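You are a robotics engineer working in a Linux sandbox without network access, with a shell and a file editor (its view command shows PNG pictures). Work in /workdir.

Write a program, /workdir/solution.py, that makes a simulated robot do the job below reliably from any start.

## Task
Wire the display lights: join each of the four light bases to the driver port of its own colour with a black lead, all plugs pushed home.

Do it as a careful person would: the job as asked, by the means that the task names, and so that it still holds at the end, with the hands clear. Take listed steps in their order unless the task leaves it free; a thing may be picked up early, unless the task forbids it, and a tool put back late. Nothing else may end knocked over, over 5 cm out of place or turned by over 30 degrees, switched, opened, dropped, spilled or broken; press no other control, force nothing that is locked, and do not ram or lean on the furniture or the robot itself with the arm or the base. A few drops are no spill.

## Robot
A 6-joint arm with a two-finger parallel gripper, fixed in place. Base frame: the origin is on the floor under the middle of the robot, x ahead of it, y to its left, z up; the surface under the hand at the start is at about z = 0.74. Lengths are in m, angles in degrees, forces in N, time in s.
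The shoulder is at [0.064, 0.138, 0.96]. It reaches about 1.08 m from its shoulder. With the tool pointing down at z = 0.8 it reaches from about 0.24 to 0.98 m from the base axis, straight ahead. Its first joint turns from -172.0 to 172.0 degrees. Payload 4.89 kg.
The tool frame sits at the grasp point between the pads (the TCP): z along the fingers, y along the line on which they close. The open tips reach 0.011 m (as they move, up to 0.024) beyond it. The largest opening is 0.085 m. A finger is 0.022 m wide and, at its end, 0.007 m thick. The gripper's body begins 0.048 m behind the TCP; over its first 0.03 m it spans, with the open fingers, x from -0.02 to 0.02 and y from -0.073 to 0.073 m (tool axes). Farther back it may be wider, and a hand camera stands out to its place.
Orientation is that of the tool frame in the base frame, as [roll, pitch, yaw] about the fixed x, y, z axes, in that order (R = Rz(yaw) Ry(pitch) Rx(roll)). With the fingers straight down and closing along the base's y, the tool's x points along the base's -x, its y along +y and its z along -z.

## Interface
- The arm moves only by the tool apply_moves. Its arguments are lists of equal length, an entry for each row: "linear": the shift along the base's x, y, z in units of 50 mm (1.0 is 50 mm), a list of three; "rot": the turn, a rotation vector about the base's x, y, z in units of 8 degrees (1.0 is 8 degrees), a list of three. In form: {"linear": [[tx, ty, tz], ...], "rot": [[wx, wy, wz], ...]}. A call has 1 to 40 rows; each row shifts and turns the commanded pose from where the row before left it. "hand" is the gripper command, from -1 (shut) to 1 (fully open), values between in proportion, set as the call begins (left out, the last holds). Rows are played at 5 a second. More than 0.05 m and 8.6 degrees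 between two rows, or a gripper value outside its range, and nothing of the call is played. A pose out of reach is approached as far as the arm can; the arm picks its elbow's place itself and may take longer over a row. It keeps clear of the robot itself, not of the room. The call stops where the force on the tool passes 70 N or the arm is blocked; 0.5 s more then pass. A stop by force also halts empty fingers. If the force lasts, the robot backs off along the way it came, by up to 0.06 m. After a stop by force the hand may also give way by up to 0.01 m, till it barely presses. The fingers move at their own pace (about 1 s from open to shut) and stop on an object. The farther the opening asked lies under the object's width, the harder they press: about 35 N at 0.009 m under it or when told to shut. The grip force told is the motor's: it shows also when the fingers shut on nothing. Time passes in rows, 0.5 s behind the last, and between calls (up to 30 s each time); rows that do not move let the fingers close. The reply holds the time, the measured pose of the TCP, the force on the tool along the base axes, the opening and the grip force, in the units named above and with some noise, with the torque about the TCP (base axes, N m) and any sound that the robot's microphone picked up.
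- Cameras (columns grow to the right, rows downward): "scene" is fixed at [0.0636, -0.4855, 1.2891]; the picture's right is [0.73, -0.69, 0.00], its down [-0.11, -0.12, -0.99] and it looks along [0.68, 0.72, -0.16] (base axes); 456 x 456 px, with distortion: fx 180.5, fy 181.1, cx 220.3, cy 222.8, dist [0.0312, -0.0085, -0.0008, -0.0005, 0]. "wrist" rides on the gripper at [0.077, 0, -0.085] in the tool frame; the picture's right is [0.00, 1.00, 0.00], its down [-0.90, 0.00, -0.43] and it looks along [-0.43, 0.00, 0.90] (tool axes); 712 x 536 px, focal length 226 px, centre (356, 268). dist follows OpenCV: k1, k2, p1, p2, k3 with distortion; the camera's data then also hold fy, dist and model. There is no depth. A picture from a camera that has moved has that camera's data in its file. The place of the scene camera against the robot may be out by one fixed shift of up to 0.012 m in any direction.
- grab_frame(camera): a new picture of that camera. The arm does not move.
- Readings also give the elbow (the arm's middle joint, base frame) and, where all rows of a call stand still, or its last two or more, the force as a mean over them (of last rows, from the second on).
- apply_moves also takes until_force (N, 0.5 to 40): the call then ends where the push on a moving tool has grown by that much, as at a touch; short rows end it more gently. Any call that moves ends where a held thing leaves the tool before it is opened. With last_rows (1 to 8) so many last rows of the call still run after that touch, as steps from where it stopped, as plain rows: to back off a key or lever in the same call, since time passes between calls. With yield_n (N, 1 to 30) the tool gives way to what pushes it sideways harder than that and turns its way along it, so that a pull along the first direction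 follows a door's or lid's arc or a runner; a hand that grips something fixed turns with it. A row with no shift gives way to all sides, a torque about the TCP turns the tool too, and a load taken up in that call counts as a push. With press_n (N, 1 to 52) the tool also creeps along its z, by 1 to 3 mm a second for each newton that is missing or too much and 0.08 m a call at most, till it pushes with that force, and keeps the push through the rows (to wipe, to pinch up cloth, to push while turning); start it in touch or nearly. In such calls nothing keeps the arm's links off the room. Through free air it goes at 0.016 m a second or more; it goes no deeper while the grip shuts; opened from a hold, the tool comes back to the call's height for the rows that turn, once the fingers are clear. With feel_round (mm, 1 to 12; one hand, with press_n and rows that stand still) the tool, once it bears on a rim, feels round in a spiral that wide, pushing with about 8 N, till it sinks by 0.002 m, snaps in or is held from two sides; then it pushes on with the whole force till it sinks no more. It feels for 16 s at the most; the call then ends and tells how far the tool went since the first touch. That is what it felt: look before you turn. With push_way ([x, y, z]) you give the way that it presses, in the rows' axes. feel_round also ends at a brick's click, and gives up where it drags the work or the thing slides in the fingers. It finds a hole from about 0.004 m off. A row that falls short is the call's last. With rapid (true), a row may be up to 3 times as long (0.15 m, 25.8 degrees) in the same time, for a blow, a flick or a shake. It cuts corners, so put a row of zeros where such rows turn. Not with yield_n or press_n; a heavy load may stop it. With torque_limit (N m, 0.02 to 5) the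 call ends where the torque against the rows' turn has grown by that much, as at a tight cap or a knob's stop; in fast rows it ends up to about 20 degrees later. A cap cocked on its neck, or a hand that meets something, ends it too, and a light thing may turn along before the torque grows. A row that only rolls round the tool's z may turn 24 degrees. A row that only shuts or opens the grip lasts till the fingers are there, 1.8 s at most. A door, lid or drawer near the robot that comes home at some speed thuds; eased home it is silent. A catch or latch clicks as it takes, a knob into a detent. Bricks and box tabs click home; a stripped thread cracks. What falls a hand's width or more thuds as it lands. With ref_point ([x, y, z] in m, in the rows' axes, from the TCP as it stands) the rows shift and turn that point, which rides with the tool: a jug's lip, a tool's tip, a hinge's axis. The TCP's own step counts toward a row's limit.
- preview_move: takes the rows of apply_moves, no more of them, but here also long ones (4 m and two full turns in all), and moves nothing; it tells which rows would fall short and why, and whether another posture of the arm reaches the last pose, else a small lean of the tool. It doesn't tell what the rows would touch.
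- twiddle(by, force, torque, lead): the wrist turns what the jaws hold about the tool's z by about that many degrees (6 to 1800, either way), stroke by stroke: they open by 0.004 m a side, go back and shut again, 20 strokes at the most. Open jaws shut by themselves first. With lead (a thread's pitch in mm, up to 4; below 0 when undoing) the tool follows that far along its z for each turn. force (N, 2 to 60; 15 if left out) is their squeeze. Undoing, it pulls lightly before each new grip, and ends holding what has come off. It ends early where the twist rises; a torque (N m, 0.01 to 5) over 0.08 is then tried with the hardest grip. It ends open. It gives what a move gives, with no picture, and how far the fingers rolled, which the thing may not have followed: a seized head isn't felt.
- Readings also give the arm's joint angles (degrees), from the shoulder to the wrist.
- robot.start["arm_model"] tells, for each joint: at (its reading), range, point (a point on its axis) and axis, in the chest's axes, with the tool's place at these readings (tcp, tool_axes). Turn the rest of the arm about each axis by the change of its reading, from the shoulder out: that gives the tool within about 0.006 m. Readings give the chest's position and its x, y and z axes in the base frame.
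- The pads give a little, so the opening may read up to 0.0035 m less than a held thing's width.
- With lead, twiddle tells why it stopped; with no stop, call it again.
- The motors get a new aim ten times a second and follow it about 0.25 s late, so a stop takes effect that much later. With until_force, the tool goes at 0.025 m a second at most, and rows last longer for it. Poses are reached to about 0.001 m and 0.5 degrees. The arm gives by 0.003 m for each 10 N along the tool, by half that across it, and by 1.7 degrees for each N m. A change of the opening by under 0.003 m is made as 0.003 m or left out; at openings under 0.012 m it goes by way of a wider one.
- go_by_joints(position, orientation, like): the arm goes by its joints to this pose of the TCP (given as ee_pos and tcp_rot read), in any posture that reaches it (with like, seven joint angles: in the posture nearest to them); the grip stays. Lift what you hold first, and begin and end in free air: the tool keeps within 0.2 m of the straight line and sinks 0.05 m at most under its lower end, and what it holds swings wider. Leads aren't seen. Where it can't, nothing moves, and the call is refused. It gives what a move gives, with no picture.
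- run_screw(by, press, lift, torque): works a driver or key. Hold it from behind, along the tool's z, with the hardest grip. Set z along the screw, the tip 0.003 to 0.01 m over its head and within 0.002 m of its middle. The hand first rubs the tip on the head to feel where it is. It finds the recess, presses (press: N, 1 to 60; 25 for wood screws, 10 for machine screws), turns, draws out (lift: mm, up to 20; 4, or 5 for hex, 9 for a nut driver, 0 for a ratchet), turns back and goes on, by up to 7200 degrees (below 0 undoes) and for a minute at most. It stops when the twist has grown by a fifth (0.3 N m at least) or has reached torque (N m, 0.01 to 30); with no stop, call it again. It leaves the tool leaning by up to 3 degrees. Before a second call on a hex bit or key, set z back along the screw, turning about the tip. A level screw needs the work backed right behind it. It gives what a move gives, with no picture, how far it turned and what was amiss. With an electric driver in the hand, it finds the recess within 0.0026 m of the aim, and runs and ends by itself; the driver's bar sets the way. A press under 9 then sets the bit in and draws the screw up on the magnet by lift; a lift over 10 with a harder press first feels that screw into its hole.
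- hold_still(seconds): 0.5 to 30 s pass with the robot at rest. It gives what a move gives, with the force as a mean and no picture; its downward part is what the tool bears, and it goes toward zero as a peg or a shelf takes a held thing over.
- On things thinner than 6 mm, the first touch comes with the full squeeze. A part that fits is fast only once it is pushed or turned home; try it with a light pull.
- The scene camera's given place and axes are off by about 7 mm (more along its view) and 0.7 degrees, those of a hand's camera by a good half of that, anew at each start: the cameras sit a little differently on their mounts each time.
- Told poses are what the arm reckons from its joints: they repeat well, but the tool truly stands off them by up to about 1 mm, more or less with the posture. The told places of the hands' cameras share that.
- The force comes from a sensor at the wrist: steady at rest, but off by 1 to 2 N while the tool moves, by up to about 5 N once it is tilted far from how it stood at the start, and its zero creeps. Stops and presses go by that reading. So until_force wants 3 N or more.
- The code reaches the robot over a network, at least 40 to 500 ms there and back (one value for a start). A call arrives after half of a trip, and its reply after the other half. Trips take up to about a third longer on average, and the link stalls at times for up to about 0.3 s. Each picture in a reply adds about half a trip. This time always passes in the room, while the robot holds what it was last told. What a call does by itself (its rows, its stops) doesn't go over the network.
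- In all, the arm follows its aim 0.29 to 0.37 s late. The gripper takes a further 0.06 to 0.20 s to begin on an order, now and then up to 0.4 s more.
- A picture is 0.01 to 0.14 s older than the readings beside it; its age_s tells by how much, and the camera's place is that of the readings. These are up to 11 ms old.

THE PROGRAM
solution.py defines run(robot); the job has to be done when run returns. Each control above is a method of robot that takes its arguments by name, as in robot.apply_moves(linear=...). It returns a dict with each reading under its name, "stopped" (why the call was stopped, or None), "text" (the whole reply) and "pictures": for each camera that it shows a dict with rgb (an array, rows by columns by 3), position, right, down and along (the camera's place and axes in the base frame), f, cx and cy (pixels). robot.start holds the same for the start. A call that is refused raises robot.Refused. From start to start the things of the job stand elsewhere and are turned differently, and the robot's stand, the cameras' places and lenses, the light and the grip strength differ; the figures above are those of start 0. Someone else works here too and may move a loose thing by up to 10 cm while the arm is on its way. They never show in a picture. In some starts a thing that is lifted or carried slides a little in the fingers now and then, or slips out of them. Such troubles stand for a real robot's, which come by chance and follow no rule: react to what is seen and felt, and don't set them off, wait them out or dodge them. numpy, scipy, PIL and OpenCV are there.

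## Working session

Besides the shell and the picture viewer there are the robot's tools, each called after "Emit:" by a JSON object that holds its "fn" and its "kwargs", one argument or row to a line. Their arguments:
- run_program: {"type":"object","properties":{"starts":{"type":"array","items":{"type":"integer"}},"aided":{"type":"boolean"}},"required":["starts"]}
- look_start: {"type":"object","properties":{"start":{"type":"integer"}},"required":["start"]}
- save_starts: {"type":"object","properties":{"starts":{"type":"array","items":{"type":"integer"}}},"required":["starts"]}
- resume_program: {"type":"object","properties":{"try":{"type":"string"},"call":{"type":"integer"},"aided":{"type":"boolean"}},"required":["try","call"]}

Start 0 reads:
clock: 0.0
ee_pos: [0.5748, 0.1179, 1.0649]
tcp_rot: [-179.9, -0.2, -180.0]
wrist_force: [0.0, 0.0, 0.0]
ft_torque: [0.0, 0.0, 0.0]
gripper_width: 0.0852
grip_force: 0.0
joint angles: [-1.7, 3.7, 0.0, 97.6, 101.1, 90.1, -1.8]
elbow: [0.0879, 0.006, 1.3841]
chest position: [-0.0001, -0.0001, 0.96]
chest axes: [[1.0, -0.0004, 0.0], [0.0004, 1.0, 0.0], [0.0, 0.0, 1.0]]
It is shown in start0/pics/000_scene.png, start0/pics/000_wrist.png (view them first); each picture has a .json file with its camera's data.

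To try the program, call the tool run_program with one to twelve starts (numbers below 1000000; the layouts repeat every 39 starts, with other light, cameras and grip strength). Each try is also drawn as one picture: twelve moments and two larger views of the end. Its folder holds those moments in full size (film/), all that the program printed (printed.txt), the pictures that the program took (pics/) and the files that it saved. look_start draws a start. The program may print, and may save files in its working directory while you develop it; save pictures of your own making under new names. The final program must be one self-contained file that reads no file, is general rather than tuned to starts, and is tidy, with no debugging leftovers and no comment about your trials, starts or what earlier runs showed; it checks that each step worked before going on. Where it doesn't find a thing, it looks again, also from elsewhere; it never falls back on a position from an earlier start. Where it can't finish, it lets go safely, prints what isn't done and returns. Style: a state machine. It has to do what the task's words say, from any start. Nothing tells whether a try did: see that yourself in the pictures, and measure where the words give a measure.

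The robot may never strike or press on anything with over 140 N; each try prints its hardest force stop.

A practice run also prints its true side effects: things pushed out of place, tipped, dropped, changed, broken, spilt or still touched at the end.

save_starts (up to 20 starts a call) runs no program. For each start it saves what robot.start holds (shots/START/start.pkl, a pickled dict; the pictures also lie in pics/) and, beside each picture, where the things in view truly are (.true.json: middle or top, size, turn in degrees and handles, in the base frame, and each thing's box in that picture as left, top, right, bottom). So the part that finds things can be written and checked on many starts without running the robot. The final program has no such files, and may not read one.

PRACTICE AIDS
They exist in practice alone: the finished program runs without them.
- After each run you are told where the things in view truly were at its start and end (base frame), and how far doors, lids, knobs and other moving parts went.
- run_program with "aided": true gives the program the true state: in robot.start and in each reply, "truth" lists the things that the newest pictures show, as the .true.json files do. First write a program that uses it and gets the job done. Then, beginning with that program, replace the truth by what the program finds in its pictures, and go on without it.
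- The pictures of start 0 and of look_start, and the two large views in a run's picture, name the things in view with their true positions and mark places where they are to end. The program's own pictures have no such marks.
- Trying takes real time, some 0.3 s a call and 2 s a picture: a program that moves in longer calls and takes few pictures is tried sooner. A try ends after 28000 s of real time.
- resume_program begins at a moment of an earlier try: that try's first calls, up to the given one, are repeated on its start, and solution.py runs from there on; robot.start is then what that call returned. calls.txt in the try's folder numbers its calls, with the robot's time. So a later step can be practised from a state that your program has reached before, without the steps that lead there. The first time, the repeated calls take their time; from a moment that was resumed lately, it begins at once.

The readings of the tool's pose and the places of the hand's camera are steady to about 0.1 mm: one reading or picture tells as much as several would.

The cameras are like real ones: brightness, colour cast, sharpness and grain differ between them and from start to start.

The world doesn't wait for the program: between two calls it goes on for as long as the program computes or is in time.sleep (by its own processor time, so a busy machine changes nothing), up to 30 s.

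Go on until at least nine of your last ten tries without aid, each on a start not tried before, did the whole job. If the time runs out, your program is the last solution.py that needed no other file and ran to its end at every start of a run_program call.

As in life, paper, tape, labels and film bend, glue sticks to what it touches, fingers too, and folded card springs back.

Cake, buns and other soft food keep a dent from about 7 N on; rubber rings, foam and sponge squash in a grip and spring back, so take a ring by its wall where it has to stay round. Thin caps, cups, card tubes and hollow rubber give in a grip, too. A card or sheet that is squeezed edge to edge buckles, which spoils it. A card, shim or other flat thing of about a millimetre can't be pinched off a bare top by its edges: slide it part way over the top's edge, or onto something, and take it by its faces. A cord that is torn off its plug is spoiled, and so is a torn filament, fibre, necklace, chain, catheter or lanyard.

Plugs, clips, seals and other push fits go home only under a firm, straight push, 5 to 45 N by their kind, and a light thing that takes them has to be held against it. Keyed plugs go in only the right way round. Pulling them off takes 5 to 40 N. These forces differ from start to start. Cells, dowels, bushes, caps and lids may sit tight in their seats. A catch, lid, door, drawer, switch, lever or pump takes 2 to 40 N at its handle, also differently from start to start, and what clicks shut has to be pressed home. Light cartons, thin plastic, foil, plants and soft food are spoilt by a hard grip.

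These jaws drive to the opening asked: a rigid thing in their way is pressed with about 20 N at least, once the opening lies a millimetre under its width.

```bash
cd /workdir; ls -laR . | head -50; cat start0/pics/*.json
```

```text
.:
total 16
drwxr-xr-x  4 agent agent 4096 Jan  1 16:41 .
drwxr-xr-x 22 root  root  4096 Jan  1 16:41 ..
drwxr-xr-x  2 agent agent 4096 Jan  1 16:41 pics
drwxr-xr-x  3 agent agent 4096 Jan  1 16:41 start0

./pics:
total 8
drwxr-xr-x 2 agent agent 4096 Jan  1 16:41 .
drwxr-xr-x 4 agent agent 4096 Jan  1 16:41 ..

./start0:
total 12
drwxr-xr-x 3 agent agent 4096 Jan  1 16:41 .
drwxr-xr-x 4 agent agent 4096 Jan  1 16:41 ..
drwxr-xr-x 2 agent agent 4096 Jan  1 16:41 pics

./start0/pics:
total 732
drwxr-xr-x 2 agent agent   4096 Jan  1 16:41 .
drwxr-xr-x 3 agent agent   4096 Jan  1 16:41 ..
-rw-r--r-- 1 agent agent    276 Jan  1  1970 000_scene.json
-rw-r--r-- 1 agent agent 248694 Jan  1  1970 000_scene.png
-rw-r--r-- 1 agent agent    195 Jan  1  1970 000_wrist.json
-rw-r--r-- 1 agent agent 479917 Jan  1  1970 000_wrist.png
{"position": [0.0636, -0.4855, 1.2891], "right": [0.728, -0.6855, 0.0], "down": [-0.109, -0.1157, -0.9873], "along": [0.6768, 0.7188, -0.159], "f": 180.5, "cx": 220.3, "cy": 222.8, "fy": 181.1, "dist": [0.0312, -0.0085, -0.0008, -0.0005, 0], "model": "radial", "age_s": 0.029}{"position": [0.4972, 0.1183, 1.15], "right": [-0.0021, 1.0, -0.0019], "down": [0.9039, 0.0027, 0.4277], "along": [0.4277, -0.0008, -0.9039], "f": 225.8, "cx": 356.0, "cy": 268.0, "age_s": 0.038}
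```

View /workdir/start0/pics/000_scene.png

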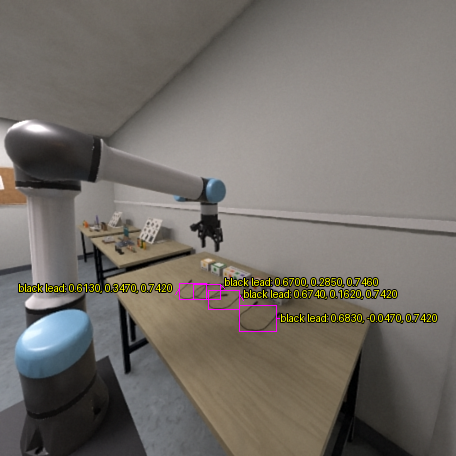

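View /workdir/start0/pics/000_wrist.png

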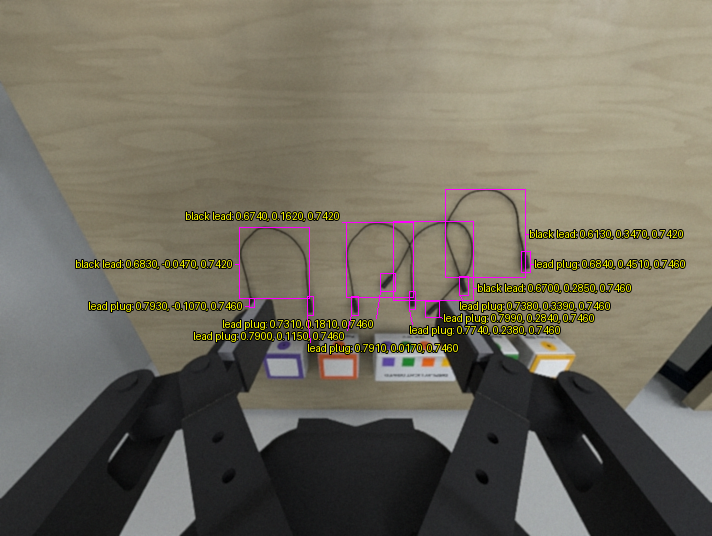

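Emit:
{"fn": "save_starts", "kwargs": {
  "starts": [0,1,2,3,4,5,6,7,8,9,10,11,12,13,14,15,16,17,18,19]
}}

```text
shots/0: start.pkl, pics/000_scene.true.json, pics/000_wrist.true.json
shots/1: start.pkl, pics/000_scene.true.json, pics/000_wrist.true.json
shots/2: start.pkl, pics/000_scene.true.json, pics/000_wrist.true.json
shots/3: start.pkl, pics/000_scene.true.json, pics/000_wrist.true.json
shots/4: start.pkl, pics/000_scene.true.json, pics/000_wrist.true.json
shots/5: start.pkl, pics/000_scene.true.json, pics/000_wrist.true.json
shots/6: start.pkl, pics/000_scene.true.json, pics/000_wrist.true.json
shots/7: start.pkl, pics/000_scene.true.json, pics/000_wrist.true.json
shots/8: start.pkl, pics/000_scene.true.json, pics/000_wrist.true.json
shots/9: start.pkl, pics/000_scene.true.json, pics/000_wrist.true.json
shots/10: start.pkl, pics/000_scene.true.json, pics/000_wrist.true.json
shots/11: start.pkl, pics/000_scene.true.json, pics/000_wrist.true.json
shots/12: start.pkl, pics/000_scene.true.json, pics/000_wrist.true.json
shots/13: start.pkl, pics/000_scene.true.json, pics/000_wrist.true.json
shots/14: start.pkl, pics/000_scene.true.json, pics/000_wrist.true.json
shots/15: start.pkl, pics/000_scene.true.json, pics/000_wrist.true.json
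shots/16: start.pkl, pics/000_scene.true.json, pics/000_wrist.true.json
shots/17: start.pkl, pics/000_scene.true.json, pics/000_wrist.true.json
shots/18: start.pkl, pics/000_scene.true.json, pics/000_wrist.true.json
shots/19: start.pkl, pics/000_scene.true.json, pics/000_wrist.true.json
```

Emit:
{"fn": "look_start", "kwargs": {
  "start": 1
}}

```text
clock: 0.0
ee_pos: [0.4963, -0.0698, 1.0285]
tcp_rot: [180.0, 0.0, 180.0]
wrist_force: [0.0, 0.0, 0.0]
ft_torque: [0.0, 0.0, 0.0]
gripper_width: 0.085
grip_force: 0.0
joint angles: [-26.7, -7.4, 0.0, 113.8, 106.4, 90.0, -26.7]
elbow: [0.0139, 0.031, 1.3811]
chest position: [-0.0001, -0.0002, 0.9601]
chest axes: [[1.0, 0.0, 0.0], [0.0, 1.0, 0.0], [0.0, 0.0, 1.0]]
pictures: runs/002_start1/pics/000_scene.png, runs/002_start1/pics/000_wrist.png
```

```bash
cd /workdir; ls -R shots/0; cat shots/0/pics/000_wrist.true.json; echo; cat shots/0/pics/000_scene.true.json; python3 -c "
import pickle
d=pickle.load(open('shots/0/start.pkl','rb'))
for k,v in d.items():
    if k=='pictures':
        for c,p in v.items(): print(c,{a:(b if a!='rgb' else b.shape) for a,b in p.items()})
    else: print(k,repr(v))
"; nproc; free -g; python3 -V; pip list 2>/dev/null
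```

```text
shots/0:
pics
start.pkl

shots/0/pics:
000_scene.json
000_scene.png
000_scene.true.json
000_wrist.json
000_wrist.png
000_wrist.true.json
{"time_s": 0.0, "things": [{"name": "black lead", "centre": [0.613, 0.347, 0.742], "corners": [[0.595, 0.288, 0.742], [0.718, 0.33, 0.746], [0.664, 0.441, 0.746], [0.552, 0.361, 0.742]], "top_z": 0.746, "box": [445, 189, 525, 277]}, {"name": "lead plug", "centre": [0.684, 0.451, 0.746], "size": [0.012, 0.012, 0.048], "yaw": -64.0, "tilt": 90, "foot_top_z": [0.74, 0.752], "box": [521, 251, 530, 272]}, {"name": "lead plug", "centre": [0.738, 0.339, 0.746], "size": [0.012, 0.012, 0.048], "yaw": -64.0, "tilt": 90, "foot_top_z": [0.74, 0.752], "box": [459, 276, 468, 295]}, {"name": "black lead", "centre": [0.67, 0.285, 0.746], "corners": [[0.712, 0.193, 0.746], [0.781, 0.296, 0.746], [0.654, 0.34, 0.745], [0.607, 0.266, 0.746]], "top_z": 0.751, "box": [393, 221, 473, 300]}, {"name": "lead plug", "centre": [0.799, 0.284, 0.746], "size": [0.012, 0.012, 0.048], "yaw": -123.0, "tilt": 90, "foot_top_z": [0.74, 0.752], "box": [425, 301, 439, 317]}, {"name": "lead plug", "centre": [0.731, 0.181, 0.746], "size": [0.012, 0.012, 0.048], "yaw": -123.0, "tilt": 90, "foot_top_z": [0.74, 0.752], "box": [380, 273, 395, 291]}, {"name": "black lead", "centre": [0.674, 0.162, 0.742], "corners": [[0.638, 0.112, 0.742], [0.769, 0.112, 0.746], [0.752, 0.235, 0.746], [0.623, 0.198, 0.742]], "top_z": 0.746, "box": [346, 222, 413, 297]}, {"name": "lead plug", "centre": [0.774, 0.238, 0.746], "size": [0.012, 0.012, 0.048], "yaw": -82.0, "tilt": 90, "foot_top_z": [0.74, 0.752], "box": [409, 291, 415, 309]}, {"name": "lead plug", "centre": [0.79, 0.115, 0.746], "size": [0.012, 0.012, 0.048], "yaw": -82.0, "tilt": 90, "foot_top_z": [0.74, 0.752], "box": [351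, 296, 358, 315]}, {"name": "black lead", "centre": [0.683, -0.047, 0.742], "corners": [[0.641, -0.092, 0.742], [0.771, -0.107, 0.746], [0.769, 0.017, 0.746], [0.637, -0.005, 0.742]], "top_z": 0.746, "box": [239, 227, 309, 298]}, {"name": "lead plug", "centre": [0.791, 0.017, 0.746], "size": [0.012, 0.012, 0.048], "yaw": -89.0, "tilt": 90, "foot_top_z": [0.74, 0.752], "box": [307, 296, 313, 315]}, {"name": "lead plug", "centre": [0.793, -0.107, 0.746], "size": [0.012, 0.012, 0.048], "yaw": -89.0, "tilt": 90, "foot_top_z": [0.74, 0.752], "box": [249, 298, 254, 307]}]}
{"time_s": 0.0, "things": [{"name": "black lead", "centre": [0.613, 0.347, 0.742], "corners": [[0.595, 0.288, 0.742], [0.718, 0.33, 0.746], [0.664, 0.441, 0.746], [0.552, 0.361, 0.742]], "top_z": 0.746, "box": [179, 283, 206, 299]}, {"name": "lead plug", "centre": [0.684, 0.451, 0.746], "size": [0.012, 0.012, 0.048], "yaw": -64.0, "tilt": 90, "foot_top_z": [0.74, 0.752]}, {"name": "lead plug", "centre": [0.738, 0.339, 0.746], "size": [0.012, 0.012, 0.048], "yaw": -64.0, "tilt": 90, "foot_top_z": [0.74, 0.752]}, {"name": "black lead", "centre": [0.67, 0.285, 0.746], "corners": [[0.712, 0.193, 0.746], [0.781, 0.296, 0.746], [0.654, 0.34, 0.745], [0.607, 0.266, 0.746]], "top_z": 0.751, "box": [193, 284, 220, 299]}, {"name": "lead plug", "centre": [0.799, 0.284, 0.746], "size": [0.012, 0.012, 0.048], "yaw": -123.0, "tilt": 90, "foot_top_z": [0.74, 0.752]}, {"name": "lead plug", "centre": [0.731, 0.181, 0.746], "size": [0.012, 0.012, 0.048], "yaw": -123.0, "tilt": 90, "foot_top_z": [0.74, 0.752]}, {"name": "black lead", "centre": [0.674, 0.162, 0.742], "corners": [[0.638, 0.112, 0.742], [0.769, 0.112, 0.746], [0.752, 0.235, 0.746], [0.623, 0.198, 0.742]], "top_z": 0.746, "box": [208, 290, 239, 309]}, {"name": "lead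 plug", "centre": [0.774, 0.238, 0.746], "size": [0.012, 0.012, 0.048], "yaw": -82.0, "tilt": 90, "foot_top_z": [0.74, 0.752]}, {"name": "lead plug", "centre": [0.79, 0.115, 0.746], "size": [0.012, 0.012, 0.048], "yaw": -82.0, "tilt": 90, "foot_top_z": [0.74, 0.752]}, {"name": "black lead", "centre": [0.683, -0.047, 0.742], "corners": [[0.641, -0.092, 0.742], [0.771, -0.107, 0.746], [0.769, 0.017, 0.746], [0.637, -0.005, 0.742]], "top_z": 0.746, "box": [239, 305, 276, 331]}, {"name": "lead plug", "centre": [0.791, 0.017, 0.746], "size": [0.012, 0.012, 0.048], "yaw": -89.0, "tilt": 90, "foot_top_z": [0.74, 0.752]}, {"name": "lead plug", "centre": [0.793, -0.107, 0.746], "size": [0.012, 0.012, 0.048], "yaw": -89.0, "tilt": 90, "foot_top_z": [0.74, 0.752]}]}stopped None
text 'clock: 0.0\nee_pos: [0.5748, 0.1179, 1.0649]\ntcp_rot: [-179.9, -0.2, -180.0]\nwrist_force: [0.0, 0.0, 0.0]\nft_torque: [0.0, 0.0, 0.0]\ngripper_width: 0.0852\ngrip_force: 0.0\njoint angles: [-1.7, 3.7, 0.0, 97.6, 101.1, 90.1, -1.8]\nelbow: [0.0879, 0.006, 1.3841]\nchest position: [-0.0001, -0.0001, 0.96]\nchest axes: [[1.0, -0.0004, 0.0], [0.0004, 1.0, 0.0], [0.0, 0.0, 1.0]]'
clock 0.0
ee_pos [0.5748, 0.1179, 1.0649]
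tcp_rot [-179.9, -0.2, -180.0]
wrist_force [0.0, 0.0, 0.0]
ft_torque [0.0, 0.0, 0.0]
gripper_width 0.0852
grip_force 0.0
joint angles [-1.7, 3.7, 0.0, 97.6, 101.1, 90.1, -1.8]
elbow [0.0879, 0.006, 1.3841]
chest position [-0.0001, -0.0001, 0.96]
chest axes [[1.0, -0.0004, 0.0], [0.0004, 1.0, 0.0], [0.0, 0.0, 1.0]]
scene {'position': array([ 0.0636, -0.4855,  1.2891]), 'right': array([ 0.728 , -0.6855,  0.    ]), 'down': array([-0.109 , -0.1157, -0.9873]), 'along': array([ 0.6768,  0.7188, -0.159 ]), 'f': 180.5, 'cx': 220.3, 'cy': 222.8, 'fy': 181.1, 'dist': array([ 0.0312, -0.0085, -0.0008, -0.0005,  0.    ]), 'model': 'radial', 'age_s': 0.029, 'rgb': (456, 456, 3)}
wrist {'position': array([0.4972, 0.1183, 1.15  ]), 'right': array([-0.0021,  1.    , -0.0019]), 'down': array([0.9039, 0.0027, 0.4277]), 'along': array([ 4.277e-01, -8.000e-04, -9.039e-01]), 'f': 225.8, 'cx': 356.0, 'cy': 268.0, 'age_s': 0.038, 'rgb': (536, 712, 3)}
arm_model {'at': [-1.72, 3.69, 0.0, 97.6, 101.07, 90.14, -1.76], 'range': [[-170.0, 170.0], [-95.0, 112.0], [0.0, 0.0], [2.0, 164.0], [-66.0, 273.0], [-170.0, 170.0], [-175.0, 175.0]], 'point': [[0.06, 0.0, 0.0], [0.0642, 0.1379, 0.0], [0.0642, 0.1379, 0.0], [0.0876, 0.0062, 0.4241], [0.4718, -0.0054, 0.3473], [0.4756, 0.1216, 0.3473], [0.5752, 0.1183, 0.247]], 'axis': [[0.0, 0.0, 1.0], [0.0301, 0.9995, 0.0], [0.0, 0.0, 0.0], [0.0301, 0.9995, 0.0], [-0.0301, -0.9995, 0.0], [-0.9995, 0.0301, 0.0039], [-0.004, -0.0023, -1.0]], 'slides': [False, False, False, False, False, False, False], 'tcp': [0.5746, 0.118, 0.1049], 'tool_axes': [[-1.0, -0.0007, 0.004], [-0.0007, 1.0, -0.0023], [-0.004, -0.0023, -1.0]]}
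2
               total        used        free      shared  buff/cache   available
Mem:               3           0           3           0           0           3
Swap:              0           0           0
Python 3.13.15
```

View /workdir/runs/002_start1/pics/000_wrist.png

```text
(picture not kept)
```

Emit:
{"fn": "save_starts", "kwargs": {
  "starts": [20,21,22,23,24,25,26,27,28,29,30,31,32,33,34,35,36,37,38]
}}

```text
shots/20: start.pkl, pics/000_scene.true.json, pics/000_wrist.true.json
shots/21: start.pkl, pics/000_scene.true.json, pics/000_wrist.true.json
shots/22: start.pkl, pics/000_scene.true.json, pics/000_wrist.true.json
shots/23: start.pkl, pics/000_scene.true.json, pics/000_wrist.true.json
shots/24: start.pkl, pics/000_scene.true.json, pics/000_wrist.true.json
shots/25: start.pkl, pics/000_scene.true.json, pics/000_wrist.true.json
shots/26: start.pkl, pics/000_scene.true.json, pics/000_wrist.true.json
shots/27: start.pkl, pics/000_scene.true.json, pics/000_wrist.true.json
shots/28: start.pkl, pics/000_scene.true.json, pics/000_wrist.true.json
shots/29: start.pkl, pics/000_scene.true.json, pics/000_wrist.true.json
shots/30: start.pkl, pics/000_scene.true.json, pics/000_wrist.true.json
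shots/31: start.pkl, pics/000_scene.true.json, pics/000_wrist.true.json
shots/32: start.pkl, pics/000_scene.true.json, pics/000_wrist.true.json
shots/33: start.pkl, pics/000_scene.true.json, pics/000_wrist.true.json
shots/34: start.pkl, pics/000_scene.true.json, pics/000_wrist.true.json
shots/35: start.pkl, pics/000_scene.true.json, pics/000_wrist.true.json
shots/36: start.pkl, pics/000_scene.true.json, pics/000_wrist.true.json
shots/37: start.pkl, pics/000_scene.true.json, pics/000_wrist.true.json
shots/38: start.pkl, pics/000_scene.true.json, pics/000_wrist.true.json
```

```bash
cd /workdir; mkdir -p dev; cat > dev/mont.py <<'E'
import sys,cv2,numpy as np
def mont(ims,cols):
    h=max(i.shape[0] for i in ims);w=max(i.shape[1] for i in ims)
    rows=(len(ims)+cols-1)//cols
    o=np.zeros((rows*h,cols*w,3),np.uint8)
    for k,i in enumerate(ims):
        o[k//cols*h:k//cols*h+i.shape[0],k%cols*w:k%cols*w+i.shape[1]]=i
    return o
E
python3 -c "
import sys;sys.path.insert(0,'dev')
from mont import *
for b in range(0,20,10):
    ims=[]
    for s in range(b,b+10):
        i=cv2.imread(f'shots/{s}/pics/000_wrist.png')[100:460]
        cv2.putText(i,str(s),(5,25),0,0.8,(0,0,255),2)
        ims.append(i)
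    cv2.imwrite(f'dev/m{b}.png',mont(ims,2))
"
```

```text
(no output)
```

View /workdir/dev/m0.png

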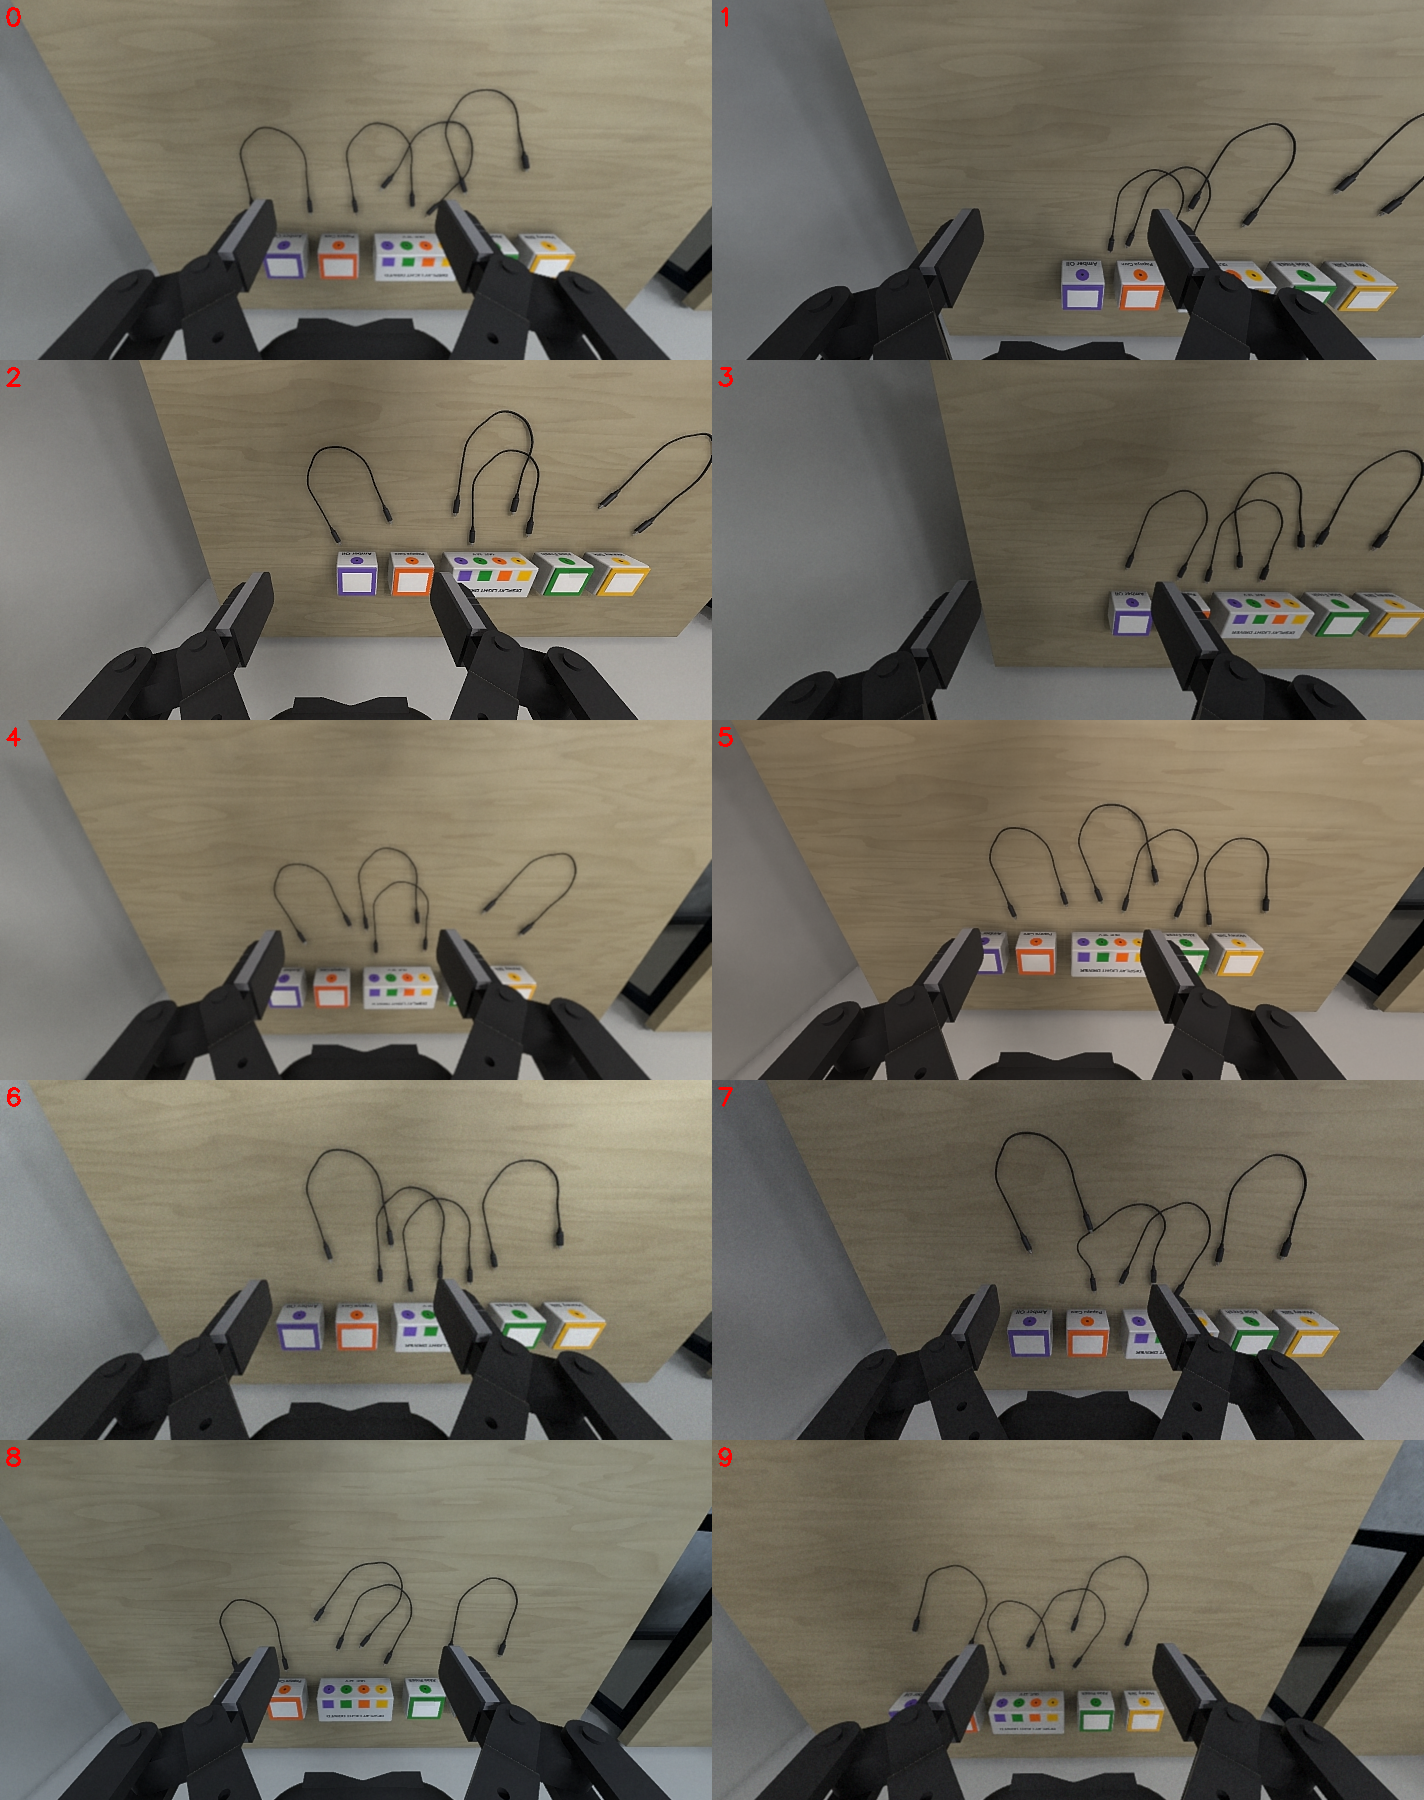

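View /workdir/dev/m10.png

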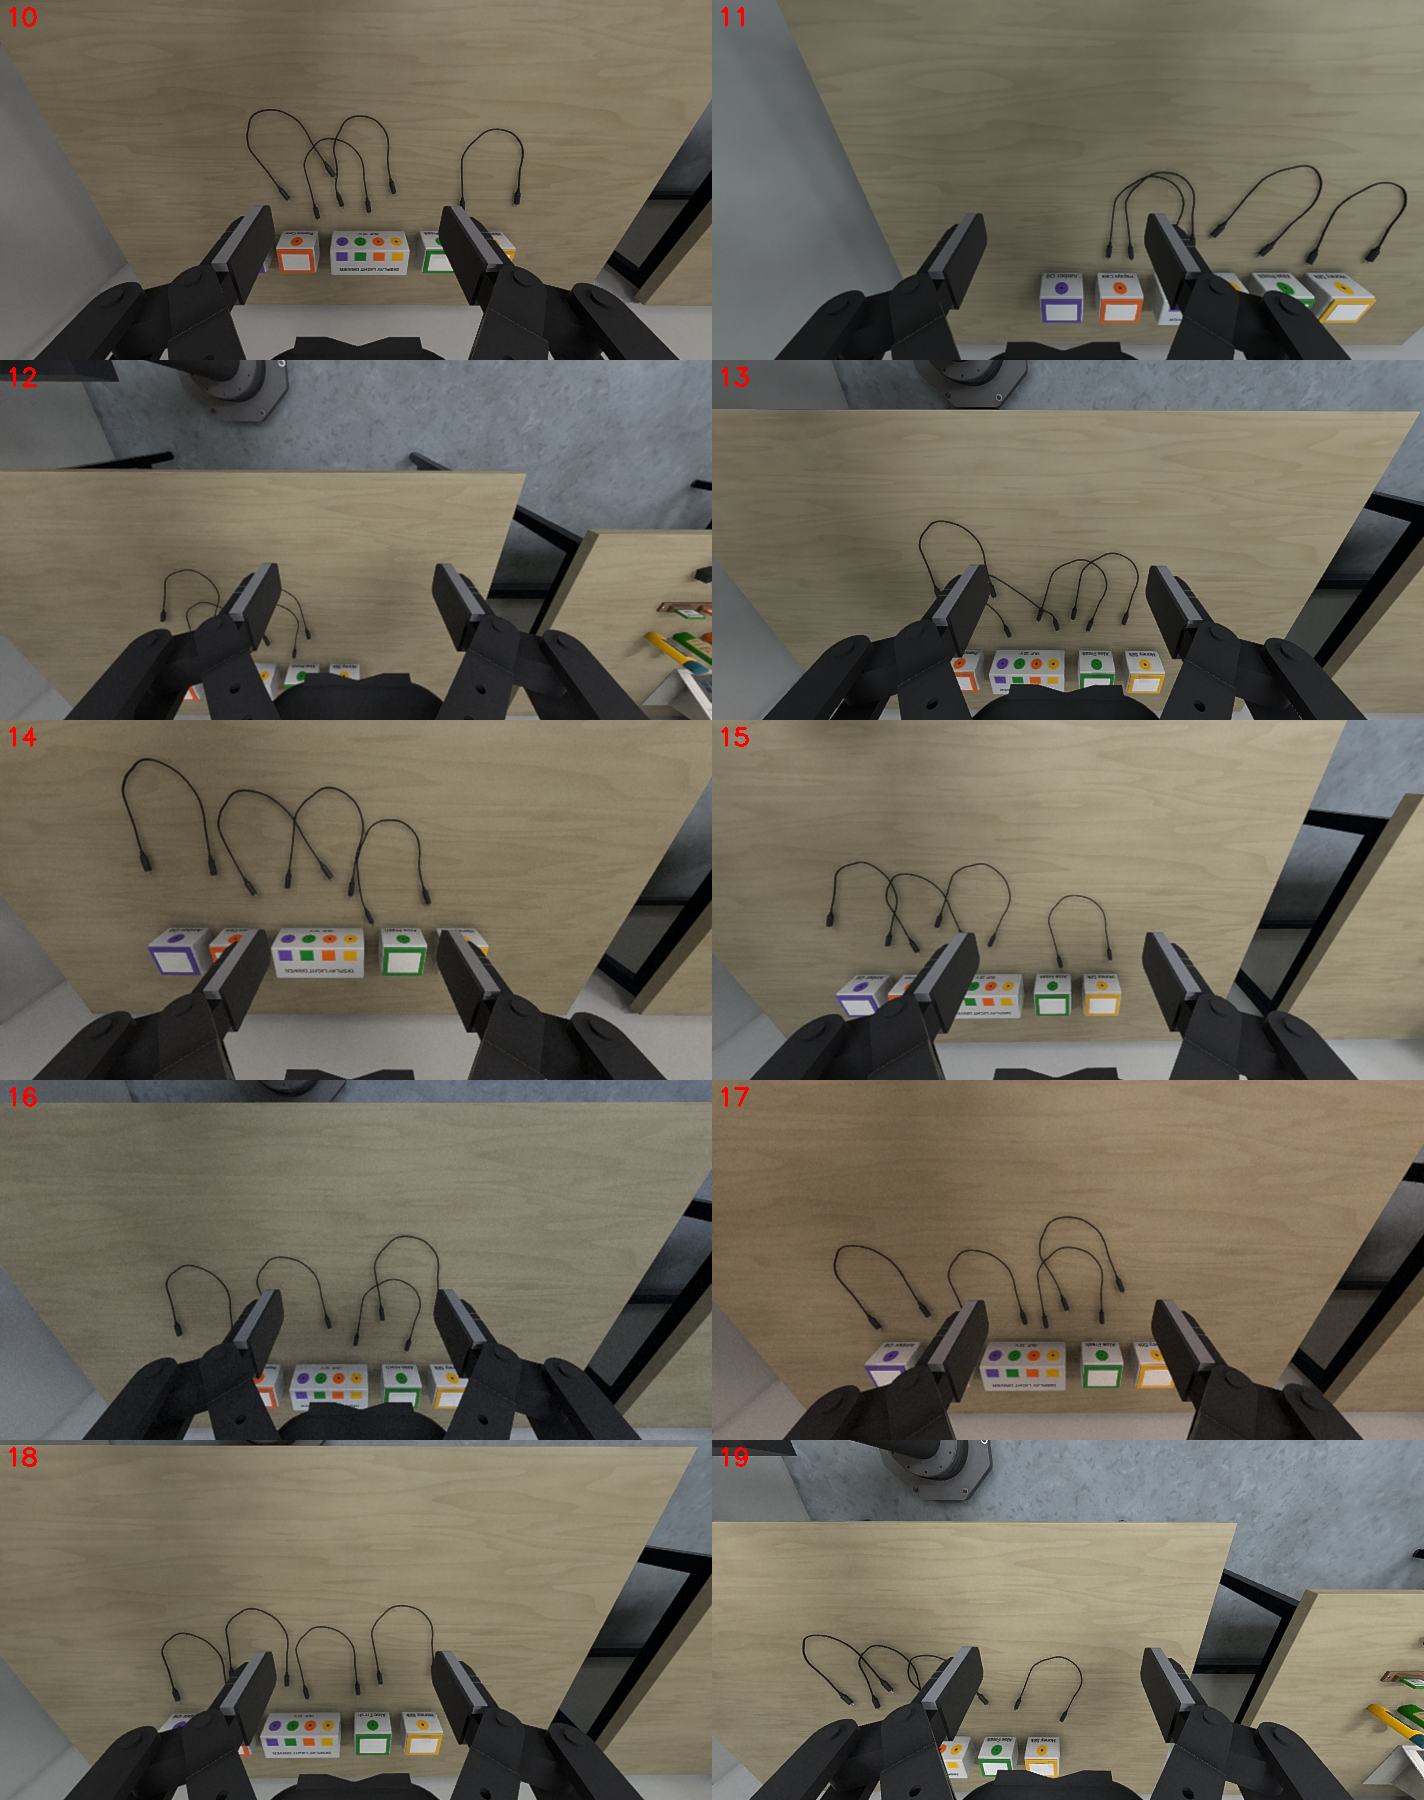

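```bash
cd /workdir; python3 -c "
import json,pickle,numpy as np
for s in range(39):
    d=pickle.load(open(f'shots/{s}/start.pkl','rb'))
    t=json.load(open(f'shots/{s}/pics/000_wrist.true.json'))['things']+json.load(open(f'shots/{s}/pics/000_scene.true.json'))['things']
    P=sorted({(x['centre'][1],x['centre'][0],x['centre'][2],x['yaw']) for x in t if x['name']=='lead plug'})
    names={x['name'] for x in t}
    w=d['pictures']['wrist']
    print(s,d['ee_pos'],d['tcp_rot'],'f',w['f'],w['rgb'].shape,np.round(w['position']-d['ee_pos'],3),np.round(w['along'],2),'dist' in w,len(P),'x',min(p[1] for p in P),max(p[1] for p in P),'y',P[0][0],P[-1][0],'z',min(p[2] for p in P),max(p[2] for p in P),'yaw',min(p[3] for p in P),max(p[3] for p in P), names-{'black lead','lead plug'})
"
```

```text
0 [0.5748, 0.1179, 1.0649] [-179.9, -0.2, -180.0] f 225.8 (536, 712, 3) [-0.078  0.     0.085] [ 0.43 -0.   -0.9 ] False 8 x 0.684 0.799 y -0.107 0.451 z 0.746 0.746 yaw -123.0 -64.0 set()
1 [0.4963, -0.0698, 1.0285] [180.0, 0.0, 180.0] f 225.8 (536, 712, 3) [-0.077 -0.001  0.085] [ 0.43  0.   -0.9 ] False 6 x 0.623 0.771 y 0.021 0.551 z 0.746 0.746 yaw -114.0 -93.0 set()
2 [0.6256, 0.0023, 1.108] [180.0, 0.1, 180.0] f 225.8 (536, 712, 3) [-0.077 -0.001  0.085] [ 0.43 -0.   -0.9 ] False 8 x 0.69 0.779 y -0.037 0.642 z 0.746 0.746 yaw -120.0 -65.0 set()
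3 [0.5805, -0.1837, 1.0899] [-180.0, -0.1, 180.0] f 225.8 (536, 712, 3) [-0.076 -0.001  0.085] [ 0.43  0.   -0.9 ] False 8 x 0.723 0.82 y -0.049 0.468 z 0.746 0.746 yaw -102.0 -67.0 set()
4 [0.553, 0.0452, 1.1098] [-180.0, 0.2, 180.0] f 225.8 (536, 712, 3) [-0.078  0.001  0.085] [ 0.43  0.   -0.9 ] False 8 x 0.734 0.851 y -0.093 0.455 z 0.746 0.746 yaw -122.0 -67.0 set()
5 [0.5151, 0.147, 1.103] [179.9, 0.0, -179.9] f 225.8 (536, 712, 3) [-0.076 -0.001  0.085] [ 0.43  0.   -0.9 ] False 8 x 0.62 0.728 y 0.023 0.597 z 0.746 0.746 yaw -97.0 -67.0 set()
6 [0.5598, -0.0235, 1.0593] [-180.0, 0.0, 179.9] f 225.8 (536, 712, 3) [-0.077  0.001  0.085] [ 0.43 -0.   -0.9 ] False 8 x 0.659 0.769 y -0.077 0.371 z 0.746 0.746 yaw -85.0 -67.0 set()
7 [0.5607, -0.0062, 1.0469] [-179.9, 0.0, -180.0] f 225.8 (536, 712, 3) [-0.077  0.001  0.085] [ 0.43 -0.   -0.9 ] False 8 x 0.615 0.769 y -0.09 0.41 z 0.746 0.746 yaw -107.0 -70.0 set()
8 [0.4314, 0.2039, 1.1036] [180.0, 0.0, 180.0] f 225.8 (536, 712, 3) [-0.077  0.001  0.085] [ 0.43 -0.   -0.9 ] False 8 x 0.584 0.728 y -0.096 0.55 z 0.746 0.746 yaw -124.0 -86.0 set()
9 [0.4896, 0.4036, 1.1031] [-180.0, 0.0, 180.0] f 225.8 (536, 712, 3) [-0.078  0.     0.085] [ 0.43  0.   -0.9 ] False 8 x 0.666 0.793 y 0.062 0.542 z 0.746 0.746 yaw -120.0 -81.0 set()
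10 [0.5126, 0.1672, 1.106] [180.0, 0.2, -180.0] f 225.8 (536, 712, 3) [-0.076 -0.001  0.085] [ 0.43  0.   -0.9 ] False 8 x 0.653 0.763 y 0.005 0.54 z 0.746 0.746 yaw -81.0 -61.0 set()
11 [0.5269, -0.0788, 1.008] [-180.0, 0.0, -180.0] f 225.8 (536, 712, 3) [-0.078  0.     0.085] [ 0.43  0.   -0.9 ] False 7 x 0.749 0.821 y 0.008 0.559 z 0.746 0.746 yaw -114.0 -78.0 set()
12 [0.2978, 0.5216, 1.0857] [-180.0, 0.0, -180.0] f 225.8 (536, 712, 3) [-0.078  0.     0.085] [ 0.43  0.   -0.9 ] False 4 x 0.68 0.823 y 0.023 0.392 z 0.746 0.746 yaw -111.0 -80.0 set()
13 [0.3508, 0.3982, 1.0537] [-180.0, -0.1, 180.0] f 225.8 (536, 712, 3) [-0.076 -0.001  0.085] [ 0.43 -0.   -0.9 ] False 8 x 0.62 0.749 y 0.106 0.535 z 0.746 0.746 yaw -106.0 -78.0 set()
14 [0.5537, 0.3232, 1.0692] [-180.0, 0.1, -179.9] f 225.8 (536, 712, 3) [-0.076  0.001  0.084] [ 0.43  0.   -0.9 ] False 8 x 0.621 0.74 y -0.072 0.466 z 0.746 0.746 yaw -103.0 -59.0 set()
15 [0.3989, 0.3493, 1.0928] [-180.0, 0.0, 179.9] f 225.8 (536, 712, 3) [-0.076 -0.001  0.085] [ 0.43  0.   -0.9 ] False 7 x 0.603 0.728 y -0.172 0.459 z 0.746 0.746 yaw -118.0 -78.0 set()
16 [0.3941, 0.2645, 1.0429] [180.0, 0.0, -180.0] f 225.8 (536, 712, 3) [-0.078  0.     0.085] [ 0.43  0.   -0.9 ] False 6 x 0.656 0.751 y -0.145 0.385 z 0.746 0.746 yaw -98.0 -81.0 set()
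17 [0.476, 0.2949, 1.0461] [-179.9, 0.2, -180.0] f 225.8 (536, 712, 3) [-0.077 -0.     0.084] [ 0.43 -0.   -0.9 ] False 8 x 0.66 0.765 y -0.129 0.401 z 0.746 0.746 yaw -85.0 -67.0 set()
18 [0.4155, 0.3267, 1.0634] [180.0, 0.0, -180.0] f 225.8 (536, 712, 3) [-0.078 -0.001  0.085] [ 0.43  0.   -0.9 ] False 7 x 0.685 0.756 y -0.1 0.507 z 0.746 0.746 yaw -97.0 -80.0 set()
19 [0.3024, 0.5559, 1.0715] [180.0, 0.0, 180.0] f 225.8 (536, 712, 3) [-0.077  0.001  0.085] [ 0.43  0.   -0.9 ] False 6 x 0.633 0.735 y 0.002 0.546 z 0.746 0.746 yaw -112.0 -63.0 set()
20 [0.5506, -0.1051, 1.0957] [180.0, 0.0, 180.0] f 225.8 (536, 712, 3) [-0.078  0.001  0.085] [ 0.43  0.   -0.9 ] False 8 x 0.716 0.8 y -0.186 0.449 z 0.746 0.746 yaw -118.0 -69.0 set()
21 [0.3101, 0.3004, 1.0379] [-180.0, 0.0, 179.9] f 225.8 (536, 712, 3) [-0.077 -0.001  0.085] [ 0.43 -0.   -0.9 ] False 6 x 0.711 0.83 y 0.085 0.483 z 0.746 0.746 yaw -90.0 -72.0 set()
22 [0.5542, 0.2062, 1.0845] [-180.0, -0.1, -180.0] f 225.8 (536, 712, 3) [-0.076 -0.     0.085] [ 0.43  0.   -0.9 ] False 8 x 0.557 0.724 y 0.053 0.491 z 0.746 0.746 yaw -89.0 -79.0 set()
23 [0.3122, 0.5161, 1.0386] [180.0, 0.0, 180.0] f 225.8 (536, 712, 3) [-0.076  0.001  0.085] [ 0.43 -0.   -0.9 ] False 8 x 0.644 0.72 y -0.102 0.457 z 0.746 0.746 yaw -109.0 -67.0 set()
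24 [0.6436, -0.0284, 1.0641] [-180.0, 0.0, 180.0] f 225.8 (536, 712, 3) [-0.077  0.001  0.085] [ 0.43 -0.   -0.9 ] False 8 x 0.588 0.713 y -0.089 0.334 z 0.746 0.746 yaw -90.0 -59.0 set()
25 [0.587, 0.1081, 1.02] [-179.9, 0.0, 179.9] f 225.8 (536, 712, 3) [-0.078  0.     0.085] [ 0.43 -0.   -0.9 ] False 8 x 0.652 0.777 y -0.016 0.553 z 0.746 0.746 yaw -103.0 -60.0 set()
26 [0.5269, 0.3632, 1.0862] [180.0, 0.1, 180.0] f 225.8 (536, 712, 3) [-0.077 -0.001  0.085] [ 0.43  0.   -0.9 ] False 8 x 0.652 0.764 y -0.228 0.435 z 0.746 0.746 yaw -117.0 -98.0 set()
27 [0.5228, 0.2584, 1.0312] [-180.0, 0.1, -179.9] f 225.8 (536, 712, 3) [-0.078  0.     0.085] [ 0.43 -0.   -0.9 ] False 8 x 0.615 0.709 y -0.202 0.349 z 0.746 0.746 yaw -97.0 -76.0 set()
28 [0.4172, 0.2896, 1.0412] [180.0, 0.0, -180.0] f 225.8 (536, 712, 3) [-0.076  0.     0.085] [ 0.43 -0.   -0.9 ] False 8 x 0.585 0.781 y -0.161 0.423 z 0.746 0.746 yaw -100.0 -74.0 set()
29 [0.4341, 0.4097, 1.0186] [180.0, 0.0, 179.9] f 225.8 (536, 712, 3) [-0.078  0.     0.085] [ 0.43 -0.   -0.9 ] False 8 x 0.651 0.764 y -0.106 0.528 z 0.746 0.746 yaw -116.0 -51.0 set()
30 [0.2923, 0.4021, 1.1116] [-180.0, 0.0, -180.0] f 225.8 (536, 712, 3) [-0.077  0.     0.085] [ 0.43  0.   -0.9 ] False 7 x 0.729 0.831 y -0.138 0.535 z 0.746 0.746 yaw -91.0 -70.0 set()
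31 [0.5163, 0.3593, 1.0482] [-180.0, -0.1, 180.0] f 225.8 (536, 712, 3) [-0.076  0.001  0.085] [ 0.43 -0.   -0.9 ] False 8 x 0.611 0.695 y -0.037 0.448 z 0.746 0.746 yaw -76.0 -58.0 set()
32 [0.5236, 0.289, 1.074] [180.0, 0.0, -180.0] f 225.8 (536, 712, 3) [-0.078  0.     0.085] [ 0.43  0.   -0.9 ] False 8 x 0.668 0.777 y -0.159 0.344 z 0.746 0.746 yaw -106.0 -60.0 set()
33 [0.4331, -0.1114, 1.0172] [-180.0, 0.0, -180.0] f 225.8 (536, 712, 3) [-0.076  0.     0.085] [ 0.43 -0.   -0.9 ] False 6 x 0.726 0.808 y -0.039 0.548 z 0.746 0.746 yaw -74.0 -66.0 set()
34 [0.5772, 0.1493, 1.0333] [-179.9, -0.1, 179.8] f 225.8 (536, 712, 3) [-0.077  0.001  0.085] [ 0.43 -0.   -0.9 ] False 8 x 0.715 0.759 y -0.437 0.009 z 0.746 0.746 yaw -103.0 -93.0 set()
35 [0.5096, -0.1714, 1.0863] [-179.9, 0.1, -180.0] f 225.8 (536, 712, 3) [-0.077 -0.001  0.084] [ 0.43 -0.   -0.9 ] False 8 x 0.663 0.757 y -0.027 0.396 z 0.746 0.746 yaw -118.0 -86.0 set()
36 [0.4505, -0.1127, 1.026] [180.0, 0.0, -180.0] f 225.8 (536, 712, 3) [-0.077 -0.001  0.085] [ 0.43 -0.   -0.9 ] False 7 x 0.664 0.744 y 0.001 0.4 z 0.746 0.746 yaw -102.0 -79.0 set()
37 [0.4651, 0.2728, 1.0116] [179.9, 0.1, -180.0] f 225.8 (536, 712, 3) [-0.078  0.     0.085] [ 0.43  0.   -0.9 ] False 8 x 0.694 0.787 y -0.115 0.409 z 0.746 0.746 yaw -93.0 -65.0 set()
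38 [0.5631, 0.1498, 1.0087] [-180.0, -0.1, -180.0] f 225.8 (536, 712, 3) [-0.077  0.001  0.085] [ 0.43  0.   -0.9 ] False 8 x 0.69 0.817 y -0.134 0.456 z 0.746 0.746 yaw -101.0 -70.0 set()
```

```bash
cd /workdir; python3 -c "
import sys;sys.path.insert(0,'dev')
from mont import *
ims=[]
for s in range(20,39):
    i=cv2.imread(f'shots/{s}/pics/000_wrist.png')[120:450]
    i=cv2.resize(i,None,fx=0.7,fy=0.7,interpolation=cv2.INTER_AREA)
    cv2.putText(i,str(s),(5,25),0,0.8,(0,0,255),2)
    ims.append(i)
cv2.imwrite(f'dev/m20.png',mont(ims,3))
"
```

```text
(no output)
```

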